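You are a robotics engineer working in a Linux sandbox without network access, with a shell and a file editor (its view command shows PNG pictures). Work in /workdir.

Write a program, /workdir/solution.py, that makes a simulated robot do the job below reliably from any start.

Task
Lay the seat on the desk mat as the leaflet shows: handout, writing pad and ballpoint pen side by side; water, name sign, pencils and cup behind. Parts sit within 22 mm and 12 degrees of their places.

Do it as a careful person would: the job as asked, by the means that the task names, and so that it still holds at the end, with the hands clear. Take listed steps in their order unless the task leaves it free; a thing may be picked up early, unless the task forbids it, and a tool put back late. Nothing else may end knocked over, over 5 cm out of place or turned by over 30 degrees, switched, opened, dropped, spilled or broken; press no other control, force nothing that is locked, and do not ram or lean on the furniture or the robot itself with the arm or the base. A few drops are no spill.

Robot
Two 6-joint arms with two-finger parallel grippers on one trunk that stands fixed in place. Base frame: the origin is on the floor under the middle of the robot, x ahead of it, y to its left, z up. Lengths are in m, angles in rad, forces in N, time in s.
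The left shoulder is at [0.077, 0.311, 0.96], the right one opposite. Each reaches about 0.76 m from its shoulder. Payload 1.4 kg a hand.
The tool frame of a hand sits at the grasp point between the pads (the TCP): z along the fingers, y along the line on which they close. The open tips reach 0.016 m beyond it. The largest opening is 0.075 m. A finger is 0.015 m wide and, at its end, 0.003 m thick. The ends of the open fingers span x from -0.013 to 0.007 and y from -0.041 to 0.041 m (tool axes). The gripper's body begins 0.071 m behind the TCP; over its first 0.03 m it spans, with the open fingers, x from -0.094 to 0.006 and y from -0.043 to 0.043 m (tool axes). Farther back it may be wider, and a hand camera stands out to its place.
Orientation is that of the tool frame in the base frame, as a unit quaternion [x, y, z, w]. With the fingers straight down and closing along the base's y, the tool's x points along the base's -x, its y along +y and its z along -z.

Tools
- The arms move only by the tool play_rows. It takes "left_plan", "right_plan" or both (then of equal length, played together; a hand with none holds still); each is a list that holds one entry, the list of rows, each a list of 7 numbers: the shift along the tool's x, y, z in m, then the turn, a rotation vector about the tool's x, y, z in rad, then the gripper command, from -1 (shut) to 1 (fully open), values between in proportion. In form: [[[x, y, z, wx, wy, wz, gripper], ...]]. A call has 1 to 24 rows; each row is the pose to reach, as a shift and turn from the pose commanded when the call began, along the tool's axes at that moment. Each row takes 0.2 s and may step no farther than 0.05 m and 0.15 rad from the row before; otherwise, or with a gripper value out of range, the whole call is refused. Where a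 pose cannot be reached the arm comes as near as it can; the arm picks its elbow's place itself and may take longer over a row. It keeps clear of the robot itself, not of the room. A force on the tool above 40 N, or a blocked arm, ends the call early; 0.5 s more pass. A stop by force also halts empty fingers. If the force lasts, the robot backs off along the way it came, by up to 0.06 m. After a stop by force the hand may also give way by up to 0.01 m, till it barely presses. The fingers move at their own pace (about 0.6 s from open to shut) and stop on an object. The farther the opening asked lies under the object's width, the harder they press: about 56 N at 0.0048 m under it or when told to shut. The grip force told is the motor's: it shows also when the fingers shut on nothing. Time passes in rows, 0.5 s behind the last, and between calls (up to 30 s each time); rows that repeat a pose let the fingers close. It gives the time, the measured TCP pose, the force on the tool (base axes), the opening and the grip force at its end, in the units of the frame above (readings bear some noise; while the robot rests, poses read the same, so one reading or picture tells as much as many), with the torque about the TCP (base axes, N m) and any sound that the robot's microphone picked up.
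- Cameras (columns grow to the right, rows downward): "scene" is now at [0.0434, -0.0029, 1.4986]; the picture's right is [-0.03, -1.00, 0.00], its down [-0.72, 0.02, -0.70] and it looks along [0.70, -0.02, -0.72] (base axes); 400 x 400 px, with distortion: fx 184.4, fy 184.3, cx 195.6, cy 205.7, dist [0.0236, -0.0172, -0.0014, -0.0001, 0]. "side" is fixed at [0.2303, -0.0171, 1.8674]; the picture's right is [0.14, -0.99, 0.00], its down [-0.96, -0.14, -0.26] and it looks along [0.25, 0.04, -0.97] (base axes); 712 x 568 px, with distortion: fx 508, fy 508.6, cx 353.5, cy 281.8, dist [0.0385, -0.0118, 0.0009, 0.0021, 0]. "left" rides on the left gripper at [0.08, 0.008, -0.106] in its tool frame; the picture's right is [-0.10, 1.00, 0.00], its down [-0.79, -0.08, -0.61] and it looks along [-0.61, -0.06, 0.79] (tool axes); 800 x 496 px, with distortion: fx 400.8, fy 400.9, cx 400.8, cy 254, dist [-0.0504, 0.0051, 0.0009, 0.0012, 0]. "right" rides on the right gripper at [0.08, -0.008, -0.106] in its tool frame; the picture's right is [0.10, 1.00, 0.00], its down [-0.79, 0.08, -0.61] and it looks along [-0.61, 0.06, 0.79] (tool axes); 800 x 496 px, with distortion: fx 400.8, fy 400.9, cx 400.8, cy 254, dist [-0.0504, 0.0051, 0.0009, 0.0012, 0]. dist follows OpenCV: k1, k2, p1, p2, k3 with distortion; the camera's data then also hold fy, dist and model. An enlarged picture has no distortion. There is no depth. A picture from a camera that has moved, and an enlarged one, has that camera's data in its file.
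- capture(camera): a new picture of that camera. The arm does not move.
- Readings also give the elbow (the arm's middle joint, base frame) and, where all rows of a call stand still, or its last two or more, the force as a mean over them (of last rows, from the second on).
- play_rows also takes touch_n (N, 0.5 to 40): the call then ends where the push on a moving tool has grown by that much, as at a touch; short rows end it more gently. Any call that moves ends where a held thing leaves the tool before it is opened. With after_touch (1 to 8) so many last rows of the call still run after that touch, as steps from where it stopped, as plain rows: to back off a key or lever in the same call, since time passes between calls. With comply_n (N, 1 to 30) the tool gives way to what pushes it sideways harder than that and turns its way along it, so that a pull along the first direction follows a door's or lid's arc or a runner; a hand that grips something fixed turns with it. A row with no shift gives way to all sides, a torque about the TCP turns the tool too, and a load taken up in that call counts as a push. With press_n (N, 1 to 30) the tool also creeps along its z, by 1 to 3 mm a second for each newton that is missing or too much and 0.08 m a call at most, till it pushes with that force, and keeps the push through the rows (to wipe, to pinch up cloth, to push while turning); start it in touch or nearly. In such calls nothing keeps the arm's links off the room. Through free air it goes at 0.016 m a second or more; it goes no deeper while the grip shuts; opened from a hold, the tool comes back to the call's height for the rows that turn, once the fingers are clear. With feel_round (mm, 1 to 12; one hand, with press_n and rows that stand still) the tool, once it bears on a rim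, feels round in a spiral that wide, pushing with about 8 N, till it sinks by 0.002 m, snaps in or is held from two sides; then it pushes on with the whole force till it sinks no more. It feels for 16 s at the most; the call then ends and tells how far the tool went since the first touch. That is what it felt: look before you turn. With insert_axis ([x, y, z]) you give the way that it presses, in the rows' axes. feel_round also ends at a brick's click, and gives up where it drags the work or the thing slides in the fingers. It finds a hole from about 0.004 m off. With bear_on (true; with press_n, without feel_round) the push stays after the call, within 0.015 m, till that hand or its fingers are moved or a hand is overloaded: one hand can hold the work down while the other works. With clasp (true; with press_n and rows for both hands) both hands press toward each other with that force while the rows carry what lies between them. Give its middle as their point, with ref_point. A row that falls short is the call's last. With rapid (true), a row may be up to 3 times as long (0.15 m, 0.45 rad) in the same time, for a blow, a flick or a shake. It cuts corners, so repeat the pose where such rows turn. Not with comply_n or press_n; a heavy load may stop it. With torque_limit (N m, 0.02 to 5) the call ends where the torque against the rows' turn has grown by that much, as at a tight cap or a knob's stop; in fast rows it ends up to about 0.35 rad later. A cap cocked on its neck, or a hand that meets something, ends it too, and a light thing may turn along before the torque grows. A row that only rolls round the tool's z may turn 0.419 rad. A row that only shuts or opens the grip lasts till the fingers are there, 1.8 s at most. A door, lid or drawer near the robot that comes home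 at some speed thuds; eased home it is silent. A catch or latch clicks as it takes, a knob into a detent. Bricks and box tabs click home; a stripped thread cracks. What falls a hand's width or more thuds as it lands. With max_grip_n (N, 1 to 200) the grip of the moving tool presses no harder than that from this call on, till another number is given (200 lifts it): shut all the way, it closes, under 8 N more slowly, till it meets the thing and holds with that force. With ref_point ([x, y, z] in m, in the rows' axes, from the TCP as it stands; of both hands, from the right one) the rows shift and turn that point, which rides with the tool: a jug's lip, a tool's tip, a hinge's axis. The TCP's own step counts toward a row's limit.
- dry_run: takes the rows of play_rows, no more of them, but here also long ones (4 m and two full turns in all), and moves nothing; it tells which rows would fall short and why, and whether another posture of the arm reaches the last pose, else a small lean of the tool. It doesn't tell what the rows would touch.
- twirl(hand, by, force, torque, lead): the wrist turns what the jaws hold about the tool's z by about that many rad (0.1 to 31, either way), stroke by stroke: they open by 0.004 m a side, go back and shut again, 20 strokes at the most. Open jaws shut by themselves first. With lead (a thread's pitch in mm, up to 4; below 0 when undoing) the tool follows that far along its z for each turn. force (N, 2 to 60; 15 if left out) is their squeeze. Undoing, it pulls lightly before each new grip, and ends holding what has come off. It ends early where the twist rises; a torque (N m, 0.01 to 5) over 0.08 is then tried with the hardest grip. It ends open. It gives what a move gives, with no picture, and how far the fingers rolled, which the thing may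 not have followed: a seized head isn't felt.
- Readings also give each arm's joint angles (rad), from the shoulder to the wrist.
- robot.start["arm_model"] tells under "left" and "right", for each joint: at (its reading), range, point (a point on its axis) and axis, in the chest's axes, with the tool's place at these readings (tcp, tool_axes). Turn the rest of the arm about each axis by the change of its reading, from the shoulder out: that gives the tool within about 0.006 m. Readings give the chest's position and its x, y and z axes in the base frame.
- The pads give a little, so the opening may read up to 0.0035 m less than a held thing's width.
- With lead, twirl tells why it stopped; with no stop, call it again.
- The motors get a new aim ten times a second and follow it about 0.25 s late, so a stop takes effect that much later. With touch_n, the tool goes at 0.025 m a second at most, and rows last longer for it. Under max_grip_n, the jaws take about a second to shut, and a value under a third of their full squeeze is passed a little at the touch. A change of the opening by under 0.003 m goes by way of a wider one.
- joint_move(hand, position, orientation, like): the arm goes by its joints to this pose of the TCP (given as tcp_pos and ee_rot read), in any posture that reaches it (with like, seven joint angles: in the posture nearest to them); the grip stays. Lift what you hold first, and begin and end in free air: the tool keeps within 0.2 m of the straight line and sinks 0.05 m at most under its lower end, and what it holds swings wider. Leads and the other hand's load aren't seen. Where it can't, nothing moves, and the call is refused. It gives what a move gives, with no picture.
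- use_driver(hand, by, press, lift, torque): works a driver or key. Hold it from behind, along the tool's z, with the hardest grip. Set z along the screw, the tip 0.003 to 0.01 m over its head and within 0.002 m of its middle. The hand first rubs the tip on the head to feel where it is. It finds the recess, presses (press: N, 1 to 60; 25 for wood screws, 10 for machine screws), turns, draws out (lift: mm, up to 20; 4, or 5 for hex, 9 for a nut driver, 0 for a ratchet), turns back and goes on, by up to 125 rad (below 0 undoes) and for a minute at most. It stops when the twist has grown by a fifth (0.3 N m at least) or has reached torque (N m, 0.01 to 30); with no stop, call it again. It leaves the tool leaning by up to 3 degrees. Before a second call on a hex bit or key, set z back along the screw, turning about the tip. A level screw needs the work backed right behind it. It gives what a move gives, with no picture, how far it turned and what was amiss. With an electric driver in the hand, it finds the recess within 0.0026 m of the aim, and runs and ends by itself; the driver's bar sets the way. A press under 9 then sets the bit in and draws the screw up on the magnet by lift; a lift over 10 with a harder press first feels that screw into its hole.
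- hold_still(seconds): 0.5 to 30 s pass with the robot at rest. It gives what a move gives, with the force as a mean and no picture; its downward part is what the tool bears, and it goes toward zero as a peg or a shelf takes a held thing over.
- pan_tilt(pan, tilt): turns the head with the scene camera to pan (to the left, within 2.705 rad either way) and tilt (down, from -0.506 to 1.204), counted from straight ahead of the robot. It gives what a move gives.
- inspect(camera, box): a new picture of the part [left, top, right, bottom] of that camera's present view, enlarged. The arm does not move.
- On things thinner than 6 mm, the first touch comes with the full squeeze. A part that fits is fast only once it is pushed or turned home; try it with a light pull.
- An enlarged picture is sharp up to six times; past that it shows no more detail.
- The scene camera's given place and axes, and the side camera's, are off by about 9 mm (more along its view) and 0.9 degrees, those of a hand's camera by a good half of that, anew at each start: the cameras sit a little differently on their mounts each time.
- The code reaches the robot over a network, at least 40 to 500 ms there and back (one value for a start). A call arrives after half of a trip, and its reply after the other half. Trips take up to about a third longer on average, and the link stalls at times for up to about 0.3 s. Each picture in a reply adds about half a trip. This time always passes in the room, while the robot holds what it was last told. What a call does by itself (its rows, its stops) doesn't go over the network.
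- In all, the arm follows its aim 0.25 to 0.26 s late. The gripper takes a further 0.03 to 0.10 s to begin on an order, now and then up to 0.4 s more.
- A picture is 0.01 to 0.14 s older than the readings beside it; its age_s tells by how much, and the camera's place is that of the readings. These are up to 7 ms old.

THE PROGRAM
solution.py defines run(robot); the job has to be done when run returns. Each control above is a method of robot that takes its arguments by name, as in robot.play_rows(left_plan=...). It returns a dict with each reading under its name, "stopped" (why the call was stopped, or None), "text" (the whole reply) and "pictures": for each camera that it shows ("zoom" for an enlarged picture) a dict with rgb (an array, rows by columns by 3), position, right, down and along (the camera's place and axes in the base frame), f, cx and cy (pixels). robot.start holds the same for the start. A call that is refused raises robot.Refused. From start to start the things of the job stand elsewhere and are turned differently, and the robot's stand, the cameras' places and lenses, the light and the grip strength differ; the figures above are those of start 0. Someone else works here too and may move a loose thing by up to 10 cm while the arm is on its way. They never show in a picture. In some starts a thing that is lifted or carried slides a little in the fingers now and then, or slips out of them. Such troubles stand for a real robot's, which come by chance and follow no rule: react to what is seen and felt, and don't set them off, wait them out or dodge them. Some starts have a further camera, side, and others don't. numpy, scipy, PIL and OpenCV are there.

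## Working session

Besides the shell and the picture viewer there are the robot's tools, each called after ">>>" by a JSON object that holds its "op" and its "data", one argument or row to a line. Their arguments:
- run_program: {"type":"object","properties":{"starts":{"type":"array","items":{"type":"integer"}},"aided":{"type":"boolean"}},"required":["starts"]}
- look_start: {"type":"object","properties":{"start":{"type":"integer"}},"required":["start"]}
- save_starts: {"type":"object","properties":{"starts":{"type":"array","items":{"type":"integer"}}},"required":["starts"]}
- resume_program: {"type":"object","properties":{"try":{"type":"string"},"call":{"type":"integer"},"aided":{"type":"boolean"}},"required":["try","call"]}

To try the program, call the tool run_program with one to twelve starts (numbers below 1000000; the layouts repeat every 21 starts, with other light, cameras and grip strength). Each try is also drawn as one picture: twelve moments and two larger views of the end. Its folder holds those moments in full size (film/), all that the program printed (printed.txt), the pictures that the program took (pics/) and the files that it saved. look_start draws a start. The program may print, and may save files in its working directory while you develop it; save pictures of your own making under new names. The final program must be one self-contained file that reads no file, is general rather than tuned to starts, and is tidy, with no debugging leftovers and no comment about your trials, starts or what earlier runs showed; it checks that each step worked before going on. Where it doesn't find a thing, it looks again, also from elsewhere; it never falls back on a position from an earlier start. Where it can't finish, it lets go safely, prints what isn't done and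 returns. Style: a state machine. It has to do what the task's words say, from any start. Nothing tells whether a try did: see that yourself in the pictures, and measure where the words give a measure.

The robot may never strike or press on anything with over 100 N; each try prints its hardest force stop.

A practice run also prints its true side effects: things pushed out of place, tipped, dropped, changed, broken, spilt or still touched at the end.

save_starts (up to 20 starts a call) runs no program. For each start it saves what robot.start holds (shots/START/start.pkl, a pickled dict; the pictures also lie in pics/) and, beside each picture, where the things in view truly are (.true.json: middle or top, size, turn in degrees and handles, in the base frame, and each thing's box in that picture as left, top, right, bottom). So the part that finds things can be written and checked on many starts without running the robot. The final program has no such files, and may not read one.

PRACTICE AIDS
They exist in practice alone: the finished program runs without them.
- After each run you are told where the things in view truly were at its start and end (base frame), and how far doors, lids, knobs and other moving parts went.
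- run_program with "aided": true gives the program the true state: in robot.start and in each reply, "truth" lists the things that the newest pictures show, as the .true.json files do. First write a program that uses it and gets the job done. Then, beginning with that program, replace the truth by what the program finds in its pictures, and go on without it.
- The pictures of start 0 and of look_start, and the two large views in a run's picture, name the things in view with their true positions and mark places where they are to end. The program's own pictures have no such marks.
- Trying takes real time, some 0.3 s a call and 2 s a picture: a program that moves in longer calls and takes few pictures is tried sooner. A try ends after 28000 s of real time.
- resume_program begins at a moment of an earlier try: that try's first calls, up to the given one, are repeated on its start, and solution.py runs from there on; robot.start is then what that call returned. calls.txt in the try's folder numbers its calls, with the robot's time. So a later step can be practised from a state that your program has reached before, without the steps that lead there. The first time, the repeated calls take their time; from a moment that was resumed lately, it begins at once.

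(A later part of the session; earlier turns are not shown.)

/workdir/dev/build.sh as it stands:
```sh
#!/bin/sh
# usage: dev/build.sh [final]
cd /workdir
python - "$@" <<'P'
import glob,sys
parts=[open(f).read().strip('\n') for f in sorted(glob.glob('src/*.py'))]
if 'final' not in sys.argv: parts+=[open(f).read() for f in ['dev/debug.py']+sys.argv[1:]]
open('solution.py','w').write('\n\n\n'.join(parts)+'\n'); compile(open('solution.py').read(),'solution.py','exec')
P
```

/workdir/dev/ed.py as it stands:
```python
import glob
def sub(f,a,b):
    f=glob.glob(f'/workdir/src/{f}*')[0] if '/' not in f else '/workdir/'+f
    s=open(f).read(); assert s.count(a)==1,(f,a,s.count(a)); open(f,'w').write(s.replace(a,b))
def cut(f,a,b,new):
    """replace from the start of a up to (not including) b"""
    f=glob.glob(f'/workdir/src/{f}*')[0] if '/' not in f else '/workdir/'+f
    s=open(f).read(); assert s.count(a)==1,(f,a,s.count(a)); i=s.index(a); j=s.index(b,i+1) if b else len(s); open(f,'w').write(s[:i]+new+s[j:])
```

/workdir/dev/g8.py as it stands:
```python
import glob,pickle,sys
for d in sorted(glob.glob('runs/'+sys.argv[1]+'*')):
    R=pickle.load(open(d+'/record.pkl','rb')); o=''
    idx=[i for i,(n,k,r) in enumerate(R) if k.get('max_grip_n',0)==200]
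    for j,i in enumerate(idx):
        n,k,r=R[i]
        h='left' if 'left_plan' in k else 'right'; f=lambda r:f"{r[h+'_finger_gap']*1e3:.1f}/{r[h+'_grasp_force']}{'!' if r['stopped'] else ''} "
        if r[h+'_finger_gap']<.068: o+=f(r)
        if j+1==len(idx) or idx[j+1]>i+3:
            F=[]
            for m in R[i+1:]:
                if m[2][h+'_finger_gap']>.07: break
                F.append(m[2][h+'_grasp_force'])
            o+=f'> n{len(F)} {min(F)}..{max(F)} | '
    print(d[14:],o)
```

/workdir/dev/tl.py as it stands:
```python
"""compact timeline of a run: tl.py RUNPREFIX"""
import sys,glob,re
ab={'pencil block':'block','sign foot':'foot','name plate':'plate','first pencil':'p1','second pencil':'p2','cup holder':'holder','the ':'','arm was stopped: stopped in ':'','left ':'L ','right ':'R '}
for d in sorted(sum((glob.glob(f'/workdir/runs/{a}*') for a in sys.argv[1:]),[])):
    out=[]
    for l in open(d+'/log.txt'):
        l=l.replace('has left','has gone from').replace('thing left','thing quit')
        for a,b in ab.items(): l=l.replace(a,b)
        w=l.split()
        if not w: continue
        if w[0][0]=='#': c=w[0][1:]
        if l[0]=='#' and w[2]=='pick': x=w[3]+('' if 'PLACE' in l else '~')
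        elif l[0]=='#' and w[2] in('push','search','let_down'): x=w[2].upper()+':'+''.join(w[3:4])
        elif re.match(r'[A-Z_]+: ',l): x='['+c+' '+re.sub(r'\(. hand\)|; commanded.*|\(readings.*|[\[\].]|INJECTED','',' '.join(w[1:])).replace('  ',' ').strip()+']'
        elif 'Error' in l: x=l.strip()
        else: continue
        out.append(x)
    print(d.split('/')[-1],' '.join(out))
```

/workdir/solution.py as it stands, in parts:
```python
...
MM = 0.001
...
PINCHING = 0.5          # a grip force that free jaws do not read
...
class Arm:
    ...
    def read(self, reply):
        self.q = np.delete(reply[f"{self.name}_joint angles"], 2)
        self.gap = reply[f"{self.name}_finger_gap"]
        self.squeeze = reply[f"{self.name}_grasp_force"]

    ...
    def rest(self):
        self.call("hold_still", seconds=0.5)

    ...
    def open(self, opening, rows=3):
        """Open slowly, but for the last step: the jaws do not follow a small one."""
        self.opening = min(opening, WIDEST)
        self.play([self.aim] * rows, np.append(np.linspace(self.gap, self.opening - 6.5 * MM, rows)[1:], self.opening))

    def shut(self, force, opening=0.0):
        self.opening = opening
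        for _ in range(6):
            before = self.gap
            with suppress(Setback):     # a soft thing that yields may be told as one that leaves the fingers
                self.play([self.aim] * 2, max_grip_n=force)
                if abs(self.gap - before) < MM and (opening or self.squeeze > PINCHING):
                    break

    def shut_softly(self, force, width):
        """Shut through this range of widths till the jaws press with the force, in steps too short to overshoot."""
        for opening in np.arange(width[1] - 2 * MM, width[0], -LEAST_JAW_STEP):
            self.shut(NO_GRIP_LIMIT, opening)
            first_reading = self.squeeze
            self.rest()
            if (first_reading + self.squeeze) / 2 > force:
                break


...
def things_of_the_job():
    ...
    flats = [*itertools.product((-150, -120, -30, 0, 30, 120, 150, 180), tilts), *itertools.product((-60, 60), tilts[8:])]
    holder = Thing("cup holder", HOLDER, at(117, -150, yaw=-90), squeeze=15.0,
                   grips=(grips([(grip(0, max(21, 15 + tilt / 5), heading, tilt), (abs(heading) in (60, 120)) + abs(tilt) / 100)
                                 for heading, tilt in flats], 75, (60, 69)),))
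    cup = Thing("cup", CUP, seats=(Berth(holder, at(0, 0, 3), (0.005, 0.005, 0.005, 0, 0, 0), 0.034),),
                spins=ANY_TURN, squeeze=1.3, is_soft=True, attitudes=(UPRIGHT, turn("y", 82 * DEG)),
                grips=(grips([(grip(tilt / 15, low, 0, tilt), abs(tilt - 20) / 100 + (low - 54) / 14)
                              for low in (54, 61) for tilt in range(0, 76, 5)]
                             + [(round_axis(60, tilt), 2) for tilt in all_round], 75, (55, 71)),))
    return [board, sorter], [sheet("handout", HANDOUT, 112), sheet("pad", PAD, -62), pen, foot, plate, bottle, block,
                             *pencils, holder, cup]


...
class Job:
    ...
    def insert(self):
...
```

>>> {"op": "run_program", "data": {
  "starts": [256,266,267,268,269,270,271,272,273,274,275,276]
}}

```text
start 256: the program ran to its end; ended at 810 s after 521 calls; force stops 0; side effects: none; picture: runs/046_start256/film.png
truly, at the start (base frame, m): handout booklet middle [0.34, -0.328, 0.832], turned 87.0 degrees; blank writing pad middle [0.337, -0.375, 0.832], turned 96.0 degrees; ballpoint pen middle [0.491, 0.269, 0.77], turned 91.0 degrees; sign foot middle [0.457, 0.325, 0.761], turned -11.0 degrees; name plate middle [0.335, -0.42, 0.798], turned -3.0 degrees; sealed water bottle middle [0.506, -0.324, 0.818], turned -15.0 degrees; pencil block middle [0.341, -0.579, 0.767], turned 25.0 degrees; pencil middle [0.24, -0.475, 0.831], turned -93.0 degrees; pencil middle [0.276, -0.477, 0.831], turned -93.0 degrees; cup holder middle [0.55, -0.009, 0.771], turned 97.0 degrees; guest cup middle [0.328, 0.233, 0.793], turned 171.0 degrees; serving board middle [0.412, 0.227, 0.758], turned -89.0 degrees; paper sorter middle [0.336, -0.41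, 0.771], turned -93.0 degrees
truly, at the end (base frame, m): handout booklet middle [0.364, 0.038, 0.755], turned -91.0 degrees; blank writing pad middle [0.366, -0.136, 0.756], turned -90.0 degrees; ballpoint pen middle [0.366, -0.247, 0.76], turned 90.0 degrees; sign foot middle [0.527, -0.017, 0.764], turned -90.0 degrees; name plate middle [0.527, -0.018, 0.801], turned 90.0 degrees; sealed water bottle middle [0.522, 0.098, 0.82], turned 31.0 degrees; pencil block middle [0.525, -0.143, 0.77], turned -90.0 degrees; pencil middle [0.524, -0.158, 0.832], turned -91.0 degrees; pencil middle [0.525, -0.129, 0.832], turned -120.0 degrees; cup holder middle [0.522, -0.236, 0.771], turned -91.0 degrees; guest cup middle [0.52, -0.222, 0.795], turned 170.0 degrees; paper sorter middle [0.336, -0.41, 0.771], turned -93.0 degrees
truly, parts that move: head chair seat turns from 0 (shut) to 90 (open) degrees: 0 at the start, 0 to 0 on the way, 0 at the end
0 setbacks; The seat is laid.

start 266: the program ran to its end; ended at 1036 s after 605 calls; force stops 0; side effects: none; picture: runs/046_start266/film.png
truly, at the start (base frame, m): handout booklet middle [0.453, -0.241, 0.832], turned 98.0 degrees; blank writing pad middle [0.455, -0.286, 0.832], turned 101.0 degrees; ballpoint pen middle [0.584, 0.371, 0.77], turned 90.0 degrees; sign foot middle [0.636, 0.284, 0.766], turned 76.0 degrees; name plate middle [0.457, -0.331, 0.798], turned 2.0 degrees; sealed water bottle middle [0.501, -0.148, 0.82], turned -142.0 degrees; pencil block middle [0.634, -0.199, 0.769], turned -76.0 degrees; pencil middle [0.367, -0.394, 0.831], turned -88.0 degrees; pencil middle [0.403, -0.393, 0.831], turned -88.0 degrees; cup holder middle [0.427, 0.222,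 0.771], turned 172.0 degrees; guest cup middle [0.414, 0.318, 0.793], turned -84.0 degrees; paper sorter middle [0.456, -0.321, 0.771], turned -88.0 degrees; serving board middle [0.505, 0.33, 0.758], turned -90.0 degrees
truly, at the end (base frame, m): handout booklet middle [0.468, 0.139, 0.755], turned -90.0 degrees; blank writing pad middle [0.466, -0.026, 0.756], turned -90.0 degrees; ballpoint pen middle [0.45, -0.144, 0.76], turned 90.0 degrees; sign foot middle [0.629, 0.082, 0.764], turned -90.0 degrees; name plate middle [0.631, 0.085, 0.801], turned 90.0 degrees; sealed water bottle middle [0.619, 0.203, 0.82], turned -112.0 degrees; pencil block middle [0.619, -0.048, 0.77], turned -90.0 degrees; pencil middle [0.618, -0.035, 0.832], turned -90.0 degrees; pencil middle [0.618, -0.062, 0.832], turned -44.0 degrees; cup holder middle [0.624, -0.137, 0.771], turned -92.0 degrees; guest cup middle [0.624, -0.123, 0.795], turned -117.0 degrees
truly, parts that move: head chair seat turns from 0 (shut) to 90 (open) degrees: 0 at the start, 0 to 0 on the way, 0 at the end
0 setbacks; The seat is laid.

start 267: the program ran to its end; ended at 852 s after 556 calls; force stops 0; side effects: none; picture: runs/046_start267/film.png
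truly, at the start (base frame, m): handout booklet middle [0.341, -0.307, 0.832], turned 103.0 degrees; blank writing pad middle [0.345, -0.352, 0.832], turned 103.0 degrees; ballpoint pen middle [0.51, 0.346, 0.77], turned 89.0 degrees; sign foot middle [0.297, 0.129, 0.764], turned 59.0 degrees; name plate middle [0.348, -0.397, 0.798], turned 5.0 degrees; sealed water bottle middle [0.444, -0.156, 0.82], turned -161.0 degrees; pencil block middle [0.248, -0.16, 0.77], turned 9.0 degrees; pencil middle [0.262, -0.465, 0.831], turned -85.0 degrees; pencil middle [0.298, -0.462, 0.831], turned -85.0 degrees; cup holder middle [0.445, 0.236, 0.772], turned 36.0 degrees; guest cup middle [0.305, 0.308, 0.793], turned -91.0 degrees; serving board middle [0.43, 0.306, 0.758], turned -91.0 degrees; paper sorter middle [0.347, -0.387, 0.771], turned -85.0 degrees
truly, at the end (base frame, m): handout booklet middle [0.367, 0.085, 0.755], turned -90.0 degrees; blank writing pad middle [0.366, -0.087, 0.756], turned -90.0 degrees; ballpoint pen middle [0.356, -0.196, 0.76], turned 90.0 degrees; sign foot middle [0.525, 0.031, 0.764], turned 90.0 degrees; name plate middle [0.525, 0.031, 0.801], turned 90.0 degrees; sealed water bottle middle [0.518, 0.145, 0.82], turned -101.0 degrees; pencil block middle [0.524, -0.094, 0.77], turned -90.0 degrees; pencil middle [0.524, -0.107, 0.832], turned -88.0 degrees; pencil middle [0.523, -0.079, 0.832], turned -105.0 degrees; cup holder middle [0.524, -0.186, 0.771], turned -89.0 degrees; guest cup middle [0.524, -0.172, 0.795], turned -148.0 degrees; paper sorter middle [0.347, -0.387, 0.771], turned -85.0 degrees
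truly, parts that move: head chair seat turns from 0 (shut) to 90 (open) degrees: 0 at the start, 0 to 0 on the way, 0 at the end
0 setbacks; The seat is laid.

start 268: the program ran to its end; ended at 829 s after 568 calls; force stops 0; side effects: none; picture: runs/046_start268/film.png
truly, at the start (base frame, m): handout booklet middle [0.391, -0.302, 0.832], turned 96.0 degrees; blank writing pad middle [0.391, -0.347, 0.832], turned 98.0 degrees; ballpoint pen middle [0.55, 0.346, 0.77], turned 87.0 degrees; sign foot middle [0.482, 0.123, 0.764], turned 39.0 degrees; name plate middle [0.39, -0.392, 0.798], turned -1.0 degrees; sealed water bottle middle [0.579, -0.115, 0.82], turned -82.0 degrees; pencil block middle [0.399, -0.565, 0.767], turned -36.0 degrees; pencil middle [0.298, -0.451, 0.831], turned -91.0 degrees; pencil middle [0.334, -0.452, 0.831], turned -91.0 degrees; cup holder middle [0.617, 0.159, 0.772], turned -147.0 degrees; guest cup middle [0.354, 0.302, 0.793], turned -146.0 degrees; serving board middle [0.469, 0.309, 0.758], turned -93.0 degrees; paper sorter middle [0.39, -0.382, 0.771], turned -91.0 degrees; desk mat middle [0.455, -0.025, 0.751], turned -90.0 degrees
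truly, at the end (base frame, m): handout booklet middle [0.417, 0.089, 0.755], turned -90.0 degrees; blank writing pad middle [0.416, -0.086, 0.756], turned -90.0 degrees; ballpoint pen middle [0.417, -0.201, 0.76], turned 89.0 degrees; sign foot middle [0.574, 0.032, 0.764], turned -90.0 degrees; name plate middle [0.572, 0.032, 0.801], turned 90.0 degrees; sealed water bottle middle [0.567, 0.145, 0.82], turned -36.0 degrees; pencil block middle [0.575, -0.096, 0.77], turned 90.0 degrees; pencil middle [0.575, -0.109, 0.832], turned -104.0 degrees; pencil middle [0.576, -0.083, 0.832], turned -29.0 degrees; cup holder middle [0.573, -0.186, 0.771], turned -90.0 degrees; guest cup middle [0.573, -0.175, 0.795], turned 169.0 degrees; paper sorter middle [0.39, -0.382, 0.771], turned -91.0 degrees
truly, parts that move: head chair seat turns from 0 (shut) to 90 (open) degrees: 0 at the start, 0 to 0 on the way, 0 at the end
0 setbacks; The seat is laid.

start 269: the program ran to its end; ended at 1059 s after 613 calls; force stops 0; side effects: none; picture: runs/046_start269/film.png
truly, at the start (base frame, m): handout booklet middle [0.448, -0.235, 0.832], turned 96.0 degrees; blank writing pad middle [0.448, -0.28, 0.832], turned 99.0 degrees; ballpoint pen middle [0.578, 0.376, 0.77], turned 93.0 degrees; sign foot middle [0.497, 0.168, 0.764], turned -155.0 degrees; name plate middle [0.448, -0.325, 0.798], turned 0.0 degrees; sealed water bottle middle [0.54, -0.195, 0.819], turned 109.0 degrees; pencil block middle [0.621, -0.356, 0.77], turned -63.0 degrees; pencil middle [0.356, -0.385, 0.831], turned -90.0 degrees; pencil middle [0.392, -0.385, 0.831], turned -90.0 degrees; cup holder middle [0.654, 0.174, 0.771], turned -121.0 degrees; guest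 cup middle [0.363, 0.335, 0.793], turned -46.0 degrees; serving board middle [0.501, 0.331, 0.758], turned -87.0 degrees; paper sorter middle [0.448, -0.315, 0.771], turned -90.0 degrees
truly, at the end (base frame, m): handout booklet middle [0.468, 0.137, 0.755], turned -91.0 degrees; blank writing pad middle [0.467, -0.035, 0.756], turned -90.0 degrees; ballpoint pen middle [0.468, -0.152, 0.76], turned 90.0 degrees; sign foot middle [0.627, 0.083, 0.764], turned 90.0 degrees; name plate middle [0.63, 0.088, 0.801], turned 90.0 degrees; sealed water bottle middle [0.619, 0.2, 0.82], turned 139.0 degrees; pencil block middle [0.618, -0.048, 0.77], turned -91.0 degrees; pencil middle [0.621, -0.059, 0.832], turned -60.0 degrees; pencil middle [0.619, -0.034, 0.832], turned 29.0 degrees; cup holder middle [0.624, -0.137, 0.771], turned -90.0 degrees; guest cup middle [0.624, -0.122, 0.795], turned -123.0 degrees
truly, parts that move: head chair seat turns from 0 (shut) to 90 (open) degrees: 0 at the start, 0 to 0 on the way, 0 at the end
0 setbacks; The seat is laid.

start 270: the program ran to its end; ended at 1143 s after 615 calls; force stops 0; side effects: none; picture: runs/046_start270/film.png
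truly, at the start (base frame, m): handout booklet middle [0.461, -0.259, 0.832], turned 89.0 degrees; blank writing pad middle [0.455, -0.303, 0.832], turned 91.0 degrees; ballpoint pen middle [0.602, 0.387, 0.77], turned 90.0 degrees; sign foot middle [0.611, 0.181, 0.764], turned -159.0 degrees; name plate middle [0.449, -0.348, 0.798], turned -8.0 degrees; sealed water bottle middle [0.594, -0.093, 0.82], turned -121.0 degrees; pencil block middle [0.541, -0.164, 0.77], turned -169.0 degrees; pencil middle [0.35, -0.395, 0.831], turned -98.0 degrees; pencil middle [0.386, -0.4, 0.831], turned -98.0 degrees; cup holder middle [0.492, 0.157, 0.771], turned 78.0 degrees; guest cup middle [0.398, 0.344, 0.793], turned -90.0 degrees; serving board middle [0.523, 0.345, 0.758], turned -90.0 degrees; paper sorter middle [0.451, -0.338, 0.771], turned -98.0 degrees
truly, at the end (base frame, m): handout booklet middle [0.468, 0.138, 0.755], turned -91.0 degrees; blank writing pad middle [0.467, -0.036, 0.756], turned -91.0 degrees; ballpoint pen middle [0.461, -0.139, 0.76], turned 94.0 degrees; sign foot middle [0.615, 0.084, 0.764], turned 94.0 degrees; name plate middle [0.612, 0.087, 0.801], turned 94.0 degrees; sealed water bottle middle [0.617, 0.197, 0.82], turned -106.0 degrees; pencil block middle [0.624, -0.05, 0.77], turned 91.0 degrees; pencil middle [0.624, -0.064, 0.832], turned 32.0 degrees; pencil middle [0.623, -0.036, 0.832], turned 17.0 degrees; cup holder middle [0.622, -0.143, 0.771], turned -93.0 degrees; guest cup middle [0.622, -0.129, 0.795], turned -125.0 degrees
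truly, parts that move: head chair seat turns from 0 (shut) to 90 (open) degrees: 0 at the start, 0 to 0 on the way, 0 at the end
0 setbacks; The seat is laid.

start 271: the program ran to its end; ended at 959 s after 555 calls; force stops 0; side effects: none; picture: runs/046_start271/film.png
truly, at the start (base frame, m): handout booklet middle [0.398, -0.285, 0.832], turned 96.0 degrees; blank writing pad middle [0.398, -0.33, 0.832], turned 99.0 degrees; ballpoint pen middle [0.522, 0.351, 0.77], turned 98.0 degrees; sign foot middle [0.371, 0.086, 0.764], turned -19.0 degrees; name plate middle [0.398, -0.375, 0.798], turned 0.0 degrees; sealed water bottle middle [0.47, -0.517, 0.817], turned -163.0 degrees; pencil block middle [0.613, -0.214, 0.77], turned 156.0 degrees; pencil middle [0.306, -0.435, 0.831], turned -90.0 degrees; pencil middle [0.342, -0.435, 0.831], turned -90.0 degrees; cup holder middle [0.514, 0.18, 0.771], turned 97.0 degrees; guest cup middle [0.364, 0.301, 0.793], turned -17.0 degrees; paper sorter middle [0.398, -0.365, 0.771], turned -90.0 degrees; desk mat middle [0.455, -0.025, 0.751], turned -90.0 degrees; serving board middle [0.449, 0.299, 0.758], turned -82.0 degrees
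truly, at the end (base frame, m): handout booklet middle [0.417, 0.088, 0.755], turned -90.0 degrees; blank writing pad middle [0.416, -0.087, 0.756], turned -90.0 degrees; ballpoint pen middle [0.416, -0.2, 0.76], turned 90.0 degrees; sign foot middle [0.571, 0.032, 0.764], turned -91.0 degrees; name plate middle [0.569, 0.031, 0.801], turned 89.0 degrees; sealed water bottle middle [0.568, 0.142, 0.82], turned -118.0 degrees; pencil block middle [0.575, -0.097, 0.77], turned -91.0 degrees; pencil middle [0.574, -0.11, 0.832], turned -105.0 degrees; pencil middle [0.576, -0.083, 0.832], turned -29.0 degrees; cup holder middle [0.573, -0.186, 0.771], turned -90.0 degrees; guest cup middle [0.573, -0.172, 0.795], turned -17.0 degrees; paper sorter middle [0.398, -0.365, 0.771], turned -90.0 degrees
truly, parts that move: head chair seat turns from 0 (shut) to 90 (open) degrees: 0 at the start, 0 to 0 on the way, 0 at the end
0 setbacks; The seat is laid.

start 272: the program ran to its end; ended at 997 s after 612 calls; force stops 0; side effects: none; picture: runs/046_start272/film.png
truly, at the start (base frame, m): handout booklet middle [0.448, -0.235, 0.832], turned 96.0 degrees; blank writing pad middle [0.448, -0.28, 0.832], turned 99.0 degrees; ballpoint pen middle [0.584, 0.371, 0.77], turned 90.0 degrees; sign foot middle [0.529, 0.227, 0.765], turned -118.0 degrees; name plate middle [0.448, -0.325, 0.798], turned 0.0 degrees; sealed water bottle middle [0.514, -0.477, 0.817], turned 21.0 degrees; pencil block middle [0.354, -0.175, 0.77], turned 19.0 degrees; pencil middle [0.356, -0.385, 0.831], turned -90.0 degrees; pencil middle [0.392, -0.385, 0.831], turned -90.0 degrees; cup holder middle [0.393, 0.243, 0.771], turned 169.0 degrees; guest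 cup middle [0.38, 0.33, 0.793], turned -90.0 degrees; paper sorter middle [0.448, -0.315, 0.771], turned -90.0 degrees; serving board middle [0.505, 0.33, 0.758], turned -90.0 degrees
truly, at the end (base frame, m): handout booklet middle [0.453, 0.134, 0.755], turned -91.0 degrees; blank writing pad middle [0.467, -0.037, 0.756], turned -91.0 degrees; ballpoint pen middle [0.458, -0.15, 0.76], turned 90.0 degrees; sign foot middle [0.618, 0.083, 0.764], turned 95.0 degrees; name plate middle [0.618, 0.09, 0.801], turned 95.0 degrees; sealed water bottle middle [0.62, 0.194, 0.82], turned 66.0 degrees; pencil block middle [0.623, -0.049, 0.77], turned -90.0 degrees; pencil middle [0.622, -0.034, 0.832], turned 16.0 degrees; pencil middle [0.623, -0.063, 0.832], turned -45.0 degrees; cup holder middle [0.625, -0.137, 0.771], turned -91.0 degrees; guest cup middle [0.625, -0.123, 0.795], turned -138.0 degrees
truly, parts that move: head chair seat turns from 0 (shut) to 90 (open) degrees: 0 at the start, 0 to 0 on the way, 0 at the end
1 setbacks; The seat is laid.

start 273: the program ran to its end; ended at 1045 s after 698 calls; force stops 0; side effects: none; picture: runs/046_start273/film.png
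truly, at the start (base frame, m): handout booklet middle [0.514, -0.186, 0.832], turned 94.0 degrees; blank writing pad middle [0.512, -0.231, 0.832], turned 97.0 degrees; ballpoint pen middle [0.642, 0.435, 0.77], turned 93.0 degrees; sign foot middle [0.564, 0.235, 0.764], turned 90.0 degrees; name plate middle [0.511, -0.276, 0.798], turned -2.0 degrees; sealed water bottle middle [0.511, -0.446, 0.817], turned 98.0 degrees; pencil block middle [0.5, -0.063, 0.77], turned -33.0 degrees; pencil middle [0.416, -0.333, 0.831], turned -92.0 degrees; pencil middle [0.452, -0.334, 0.831], turned -92.0 degrees; cup holder middle [0.477, 0.127, 0.771], turned 113.0 degrees; guest cup middle [0.389, 0.383, 0.792], turned -102.0 degrees; paper sorter middle [0.511, -0.266, 0.771], turned -92.0 degrees; serving board middle [0.565, 0.389, 0.758], turned -87.0 degrees
truly, at the end (base frame, m): handout booklet middle [0.52, 0.188, 0.755], turned -91.0 degrees; blank writing pad middle [0.518, 0.014, 0.756], turned -91.0 degrees; ballpoint pen middle [0.517, -0.098, 0.76], turned 90.0 degrees; sign foot middle [0.676, 0.135, 0.764], turned 90.0 degrees; name plate middle [0.676, 0.132, 0.801], turned 90.0 degrees; sealed water bottle middle [0.669, 0.251, 0.82], turned 158.0 degrees; pencil block middle [0.665, 0.002, 0.77], turned -88.0 degrees; pencil middle [0.664, 0.016, 0.832], turned -15.0 degrees; pencil middle [0.668, -0.01, 0.832], turned -43.0 degrees; cup holder middle [0.674, -0.083, 0.771], turned -90.0 degrees; guest cup middle [0.673, -0.072, 0.795], turned 174.0 degrees
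truly, parts that move: head chair seat turns from 0 (shut) to 90 (open) degrees: 0 at the start, 0 to 0 on the way, 0 at the end
1 setbacks; The seat is laid.

start 274: the program ran to its end; ended at 1093 s after 736 calls; force stops 0; side effects: none; picture: runs/046_start274/film.png
truly, at the start (base frame, m): handout booklet middle [0.386, -0.246, 0.832], turned 102.0 degrees; blank writing pad middle [0.39, -0.291, 0.832], turned 104.0 degrees; ballpoint pen middle [0.553, 0.38, 0.77], turned 92.0 degrees; sign foot middle [0.51, 0.249, 0.763], turned -177.0 degrees; name plate middle [0.395, -0.336, 0.798], turned 6.0 degrees; sealed water bottle middle [0.564, -0.115, 0.82], turned -5.0 degrees; pencil block middle [0.457, -0.119, 0.77], turned -91.0 degrees; pencil middle [0.309, -0.405, 0.831], turned -84.0 degrees; pencil middle [0.345, -0.401, 0.831], turned -84.0 degrees; cup holder middle [0.502, 0.164, 0.771], turned -86.0 degrees; guest cup middle [0.298, 0.354, 0.792], turned 169.0 degrees; paper sorter middle [0.394, -0.326, 0.771], turned -84.0 degrees; serving board middle [0.475, 0.337, 0.758], turned -88.0 degrees; desk mat middle [0.455, 0.025, 0.751], turned -90.0 degrees
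truly, at the end (base frame, m): handout booklet middle [0.416, 0.123, 0.755], turned -84.0 degrees; blank writing pad middle [0.416, -0.042, 0.756], turned -90.0 degrees; ballpoint pen middle [0.412, -0.152, 0.76], turned 90.0 degrees; sign foot middle [0.573, 0.081, 0.764], turned 88.0 degrees; name plate middle [0.57, 0.079, 0.801], turned 88.0 degrees; sealed water bottle middle [0.569, 0.195, 0.82], turned -17.0 degrees; pencil block middle [0.567, -0.055, 0.77], turned 90.0 degrees; pencil middle [0.567, -0.07, 0.832], turned -44.0 degrees; pencil middle [0.567, -0.041, 0.832], turned 30.0 degrees; cup holder middle [0.573, -0.139, 0.771], turned -94.0 degrees; guest cup middle [0.575, -0.125, 0.795], turned 139.0 degrees; paper sorter middle [0.394, -0.326, 0.771], turned -84.0 degrees
truly, parts that move: head chair seat turns from 0 (shut) to 90 (open) degrees: 0 at the start, 0 to 0 on the way, 0 at the end
2 setbacks; The seat is laid.

start 275: the program ran to its end; ended at 1094 s after 585 calls; force stops 0; side effects: none; picture: runs/046_start275/film.png
truly, at the start (base frame, m): handout booklet middle [0.501, -0.286, 0.832], turned 90.0 degrees; blank writing pad middle [0.496, -0.331, 0.832], turned 93.0 degrees; ballpoint pen middle [0.636, 0.334, 0.77], turned 96.0 degrees; sign foot middle [0.52, 0.037, 0.764], turned 95.0 degrees; name plate middle [0.492, -0.376, 0.798], turned -6.0 degrees; sealed water bottle middle [0.703, -0.262, 0.818], turned -118.0 degrees; pencil block middle [0.384, -0.164, 0.769], turned 107.0 degrees; pencil middle [0.394, -0.425, 0.831], turned -96.0 degrees; pencil middle [0.429, -0.429, 0.831], turned -96.0 degrees; cup holder middle [0.618, 0.014, 0.771], turned 114.0 degrees; guest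 cup middle [0.416, 0.293, 0.793], turned 130.0 degrees; serving board middle [0.561, 0.285, 0.758], turned -84.0 degrees; paper sorter middle [0.493, -0.366, 0.771], turned -96.0 degrees
truly, at the end (base frame, m): handout booklet middle [0.517, 0.089, 0.755], turned -91.0 degrees; blank writing pad middle [0.518, -0.086, 0.756], turned -90.0 degrees; ballpoint pen middle [0.516, -0.199, 0.76], turned 90.0 degrees; sign foot middle [0.676, 0.032, 0.764], turned 90.0 degrees; name plate middle [0.673, 0.04, 0.801], turned 90.0 degrees; sealed water bottle middle [0.675, 0.149, 0.82], turned -73.0 degrees; pencil block middle [0.668, -0.095, 0.77], turned 90.0 degrees; pencil middle [0.67, -0.105, 0.832], turned -31.0 degrees; pencil middle [0.667, -0.081, 0.832], turned -119.0 degrees; cup holder middle [0.665, -0.195, 0.771], turned -90.0 degrees; guest cup middle [0.663, -0.182, 0.795], turned 90.0 degrees
truly, parts that move: head chair seat turns from 0 (shut) to 90 (open) degrees: 0 at the start, 0 to 0 on the way, 0 at the end
0 setbacks; The seat is laid.

start 276: the program ran to its end; ended at 1237 s after 634 calls; force stops 0; side effects: none; picture: runs/046_start276/film.png
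truly, at the start (base frame, m): handout booklet middle [0.462, -0.238, 0.832], turned 98.0 degrees; blank writing pad middle [0.463, -0.283, 0.832], turned 100.0 degrees; ballpoint pen middle [0.582, 0.38, 0.77], turned 86.0 degrees; sign foot middle [0.486, 0.034, 0.764], turned -77.0 degrees; name plate middle [0.464, -0.328, 0.798], turned 1.0 degrees; sealed water bottle middle [0.663, -0.143, 0.82], turned -173.0 degrees; pencil block middle [0.346, -0.146, 0.77], turned -157.0 degrees; pencil middle [0.373, -0.39, 0.831], turned -89.0 degrees; pencil middle [0.409, -0.389, 0.831], turned -89.0 degrees; cup holder middle [0.671, 0.054, 0.771], turned -127.0 degrees; guest cup middle [0.389, 0.38, 0.793], turned -166.0 degrees; serving board middle [0.5, 0.345, 0.758], turned -94.0 degrees; paper sorter middle [0.464, -0.318, 0.771], turned -89.0 degrees
truly, at the end (base frame, m): handout booklet middle [0.468, 0.14, 0.755], turned -90.0 degrees; blank writing pad middle [0.468, -0.029, 0.756], turned -90.0 degrees; ballpoint pen middle [0.461, -0.15, 0.76], turned 90.0 degrees; sign foot middle [0.614, 0.081, 0.764], turned -86.0 degrees; name plate middle [0.611, 0.081, 0.801], turned 94.0 degrees; sealed water bottle middle [0.626, 0.2, 0.82], turned -158.0 degrees; pencil block middle [0.625, -0.053, 0.77], turned -91.0 degrees; pencil middle [0.626, -0.038, 0.832], turned 0.0 degrees; pencil middle [0.626, -0.063, 0.832], turned -45.0 degrees; cup holder middle [0.623, -0.138, 0.771], turned -90.0 degrees; guest cup middle [0.624, -0.126, 0.795], turned 116.0 degrees
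truly, parts that move: head chair seat turns from 0 (shut) to 90 (open) degrees: 0 at the start, 0 to 0 on the way, 0 at the end
0 setbacks; The seat is laid.
```

```bash
cd /workdir && python dev/g8.py 046; python dev/tl.py 046 | cut -c1-260; for s in 272 273 274; do echo == $s; grep -n "^[A-Z_]*:" runs/046_start$s/log.txt | head; done
```

```text
046_start256 handout pad pen~ pen holder~ foot plate bottle block p1 p2 holder cup
046_start266 holder~ handout pad bottle~ pen PUSH:foot foot plate~ plate PUSH:foot bottle block p1 p2 holder cup
046_start267 SEARCH:plate foot~ bottle~ block~ handout pad pen foot plate bottle block p1 p2 holder~ holder cup
046_start268 foot~ handout pad pen foot bottle~ plate holder~ bottle block~ block p1 p2 holder cup
046_start269 foot~ handout pad pen foot holder~ plate~ plate PUSH:foot SEARCH:bottle bottle block p1 p2 holder cup
046_start270 foot~ bottle~ holder~ handout pad pen foot plate~ plate bottle block p1 p2 holder cup
046_start271 foot~ holder~ handout pad cup~ pen foot plate bottle block p1 p2 holder cup
046_start272 foot~ holder~ handout [157 R row 14 : held thing quit tool] PUSH:handout block~ PUSH:handout PUSH:handout pad pen foot plate~ plate bottle block p1 p2 holder cup
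046_start273 foot~ block~ holder~ handout pad pen foot plate~ plate PUSH:foot bottle~ bottle block [441 block is no longer where it was] block p1 p2 holder~ holder cup
046_start274 block~ [106 L row 13 : held thing quit tool] block~ holder~ handout [192 R row 12 : held thing quit tool] PUSH:handout bottle~ PUSH:handout PUSH:handout PUSH:handout pad pen foot plate bottle cup~ block p1 p2 holder cup
046_start275 foot~ holder~ handout pad pen~ pen foot plate~ plate PUSH:foot bottle block p1 p2 holder cup
046_start276 foot~ handout pad cup~ pen foot cup~ holder~ plate~ plate bottle holder~ block p1 p2 holder cup
== 272
26:CARRY: the right arm was stopped: stopped in row 14 (right hand): the held thing left the tool; the commanded pose is now the measured one
== 273
375:PICK: the pencil block is no longer where it was
== 274
12:CARRY: the left arm was stopped: stopped in row 13 (left hand): the held thing left the tool; the commanded pose is now the measured one
33:CARRY: the right arm was stopped: stopped in row 12 (right hand): the held thing left the tool; the commanded pose is now the measured one
Traceback (most recent call last):
  File "/workdir/dev/g8.py", line 12, in <module>
    if m[2][h+'_finger_gap']>.07: break
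       ~~~~^^^^^^^^^^^^^^^^^
KeyError: 'right_finger_gap'
```

```bash
cd /workdir && sed -i "s/                if m\[2\]\[h+'_finger_gap'\]>.07: break/                if h+'_finger_gap' not in m[2]: continue\n&/" dev/g8.py && python dev/g8.py 046
```

```text
256 66.1/0.3 66.1/0.7 62.5/2.2! 62.5/2.2 > n19 1.2..2.4 | 
266 63.8/2.4 65.8/0.9 65.8/1.0 62.4/2.6! 62.7/2.3 > n17 1.7..2.7 | 
267 65.7/0.0! 65.7/1.4 62.5/2.3! 62.5/2.2 > n13 1.5..2.6 | 
268 66.3/0.9 66.3/0.6 65.5/0.0! 62.8/1.3 62.8/1.4 > n17 1.0..2.0 | 
269 65.7/0.2! 65.7/0.9 65.1/0.2! 62.4/1.2! 62.4/2.2 > n19 1.0..2.3 | 
270 66.3/3.4 65.9/0.8 65.4/0.2 58.9/8.1 60.1/5.9! 59.6/3.7 > n18 3.3..4.2 | 
271 65.9/0.2! 65.9/0.7 63.4/0.8! 62.7/1.2 > n6 1.3..2.1 | 64.7/0.8 65.6/1.5 66.1/0.1! 62.4/2.3! 62.4/2.2 > n13 1.6..2.3 | 
272 65.8/0.6! 65.8/0.8 62.0/1.3! 62.0/1.9 > n18 1.4..2.3 | 
273 65.6/0.1! 65.7/0.4 62.5/5.3 62.8/1.2 > n17 1.3..2.5 | 
274 65.9/0.1 65.9/0.5 62.5/0.4! 62.7/0.9 62.1/0.4! 62.6/0.0! 63.1/0.1! 62.6/0.2! 62.6/0.1! 59.3/2.7! > n6 2.3..3.1 | 66.2/0.2 65.7/0.2 65.9/0.2! 66.0/0.0! 65.8/0.0! 61.4/6.0 62.8/1.9 62.8/1.9 > n13 1.2..2.0 | 
275 66.1/0.0! 65.6/0.6 62.0/2.1! 62.0/1.5 > n18 1.3..2.4 | 
276 66.2/0.5 66.2/0.4 65.8/0.0! 63.5/3.1! 60.7/1.5 62.8/1.5 62.8/1.4 > n6 0.7..1.6 | 66.0/0.3 66.0/0.4 65.3/0.1! 62.4/1.4! 62.4/1.9 > n6 1.1..2.0 | 66.0/1.3 65.6/1.3 62.6/1.6 62.6/1.6 > n17 1.2..2.0 | 
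```

```bash
cd /workdir && python - <<'E'
import sys; sys.path.insert(0,'dev')
from ed import *
sub('40','''(opening or self.squeeze > PINCHING)''','''(self.gap < opening + MM or self.squeeze > PINCHING)''')
sub('40','''            first_reading = self.squeeze
            self.rest()
            if (first_reading + self.squeeze) / 2 > force:
                break''','''            readings = []
            for _ in range(3):
                self.rest()
                readings.append(self.squeeze)
            if np.median(readings) > force:
                break''')
sub('60','75, (55, 71))','75, (57, 71))')
E
sh dev/build.sh final; python -m pyflakes solution.py 2>&1 | head; python -c "import ast;ast.parse(open('solution.py').read())"; wc -l solution.py; grep -n "open(\|pickle\|debug\|trial\|start[0-9 ]" solution.py | head -20; cp -r src /tmp/src_ctx11a; cp solution.py /tmp/final_047.py
```

```text
python3.13: No module named pyflakes
2363 solution.py
217:                        yield start + t * (end - start), unit(end - start), a, b, creases and a @ b < 0.6
831:    def open(self, opening, rows=3):
1285:                start = raised(thing.standing(attitude), 2 * MM)
1350:    """One arm takes a thing from start to end; hold is the tool's pose in the thing's frame."""
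1383:    """One arm shifts a thing with its fingertips; start and end are poses of the tool."""
1680:                start = (pose(corner + floor * UP) @ frame @ at(0, 10 * side, 0)
1982:        start = postures[chosen.pop(np.abs(postures[chosen] - start).max(1).argmin())]
2129:        move.arm.open(max(move.release, move.arm.gap + 5 * MM, opening))
2152:        arm.open(WIDEST)
2161:                arm.open(WIDEST, rows=5)
2265:        arm.open(WIDEST, rows=8)
```

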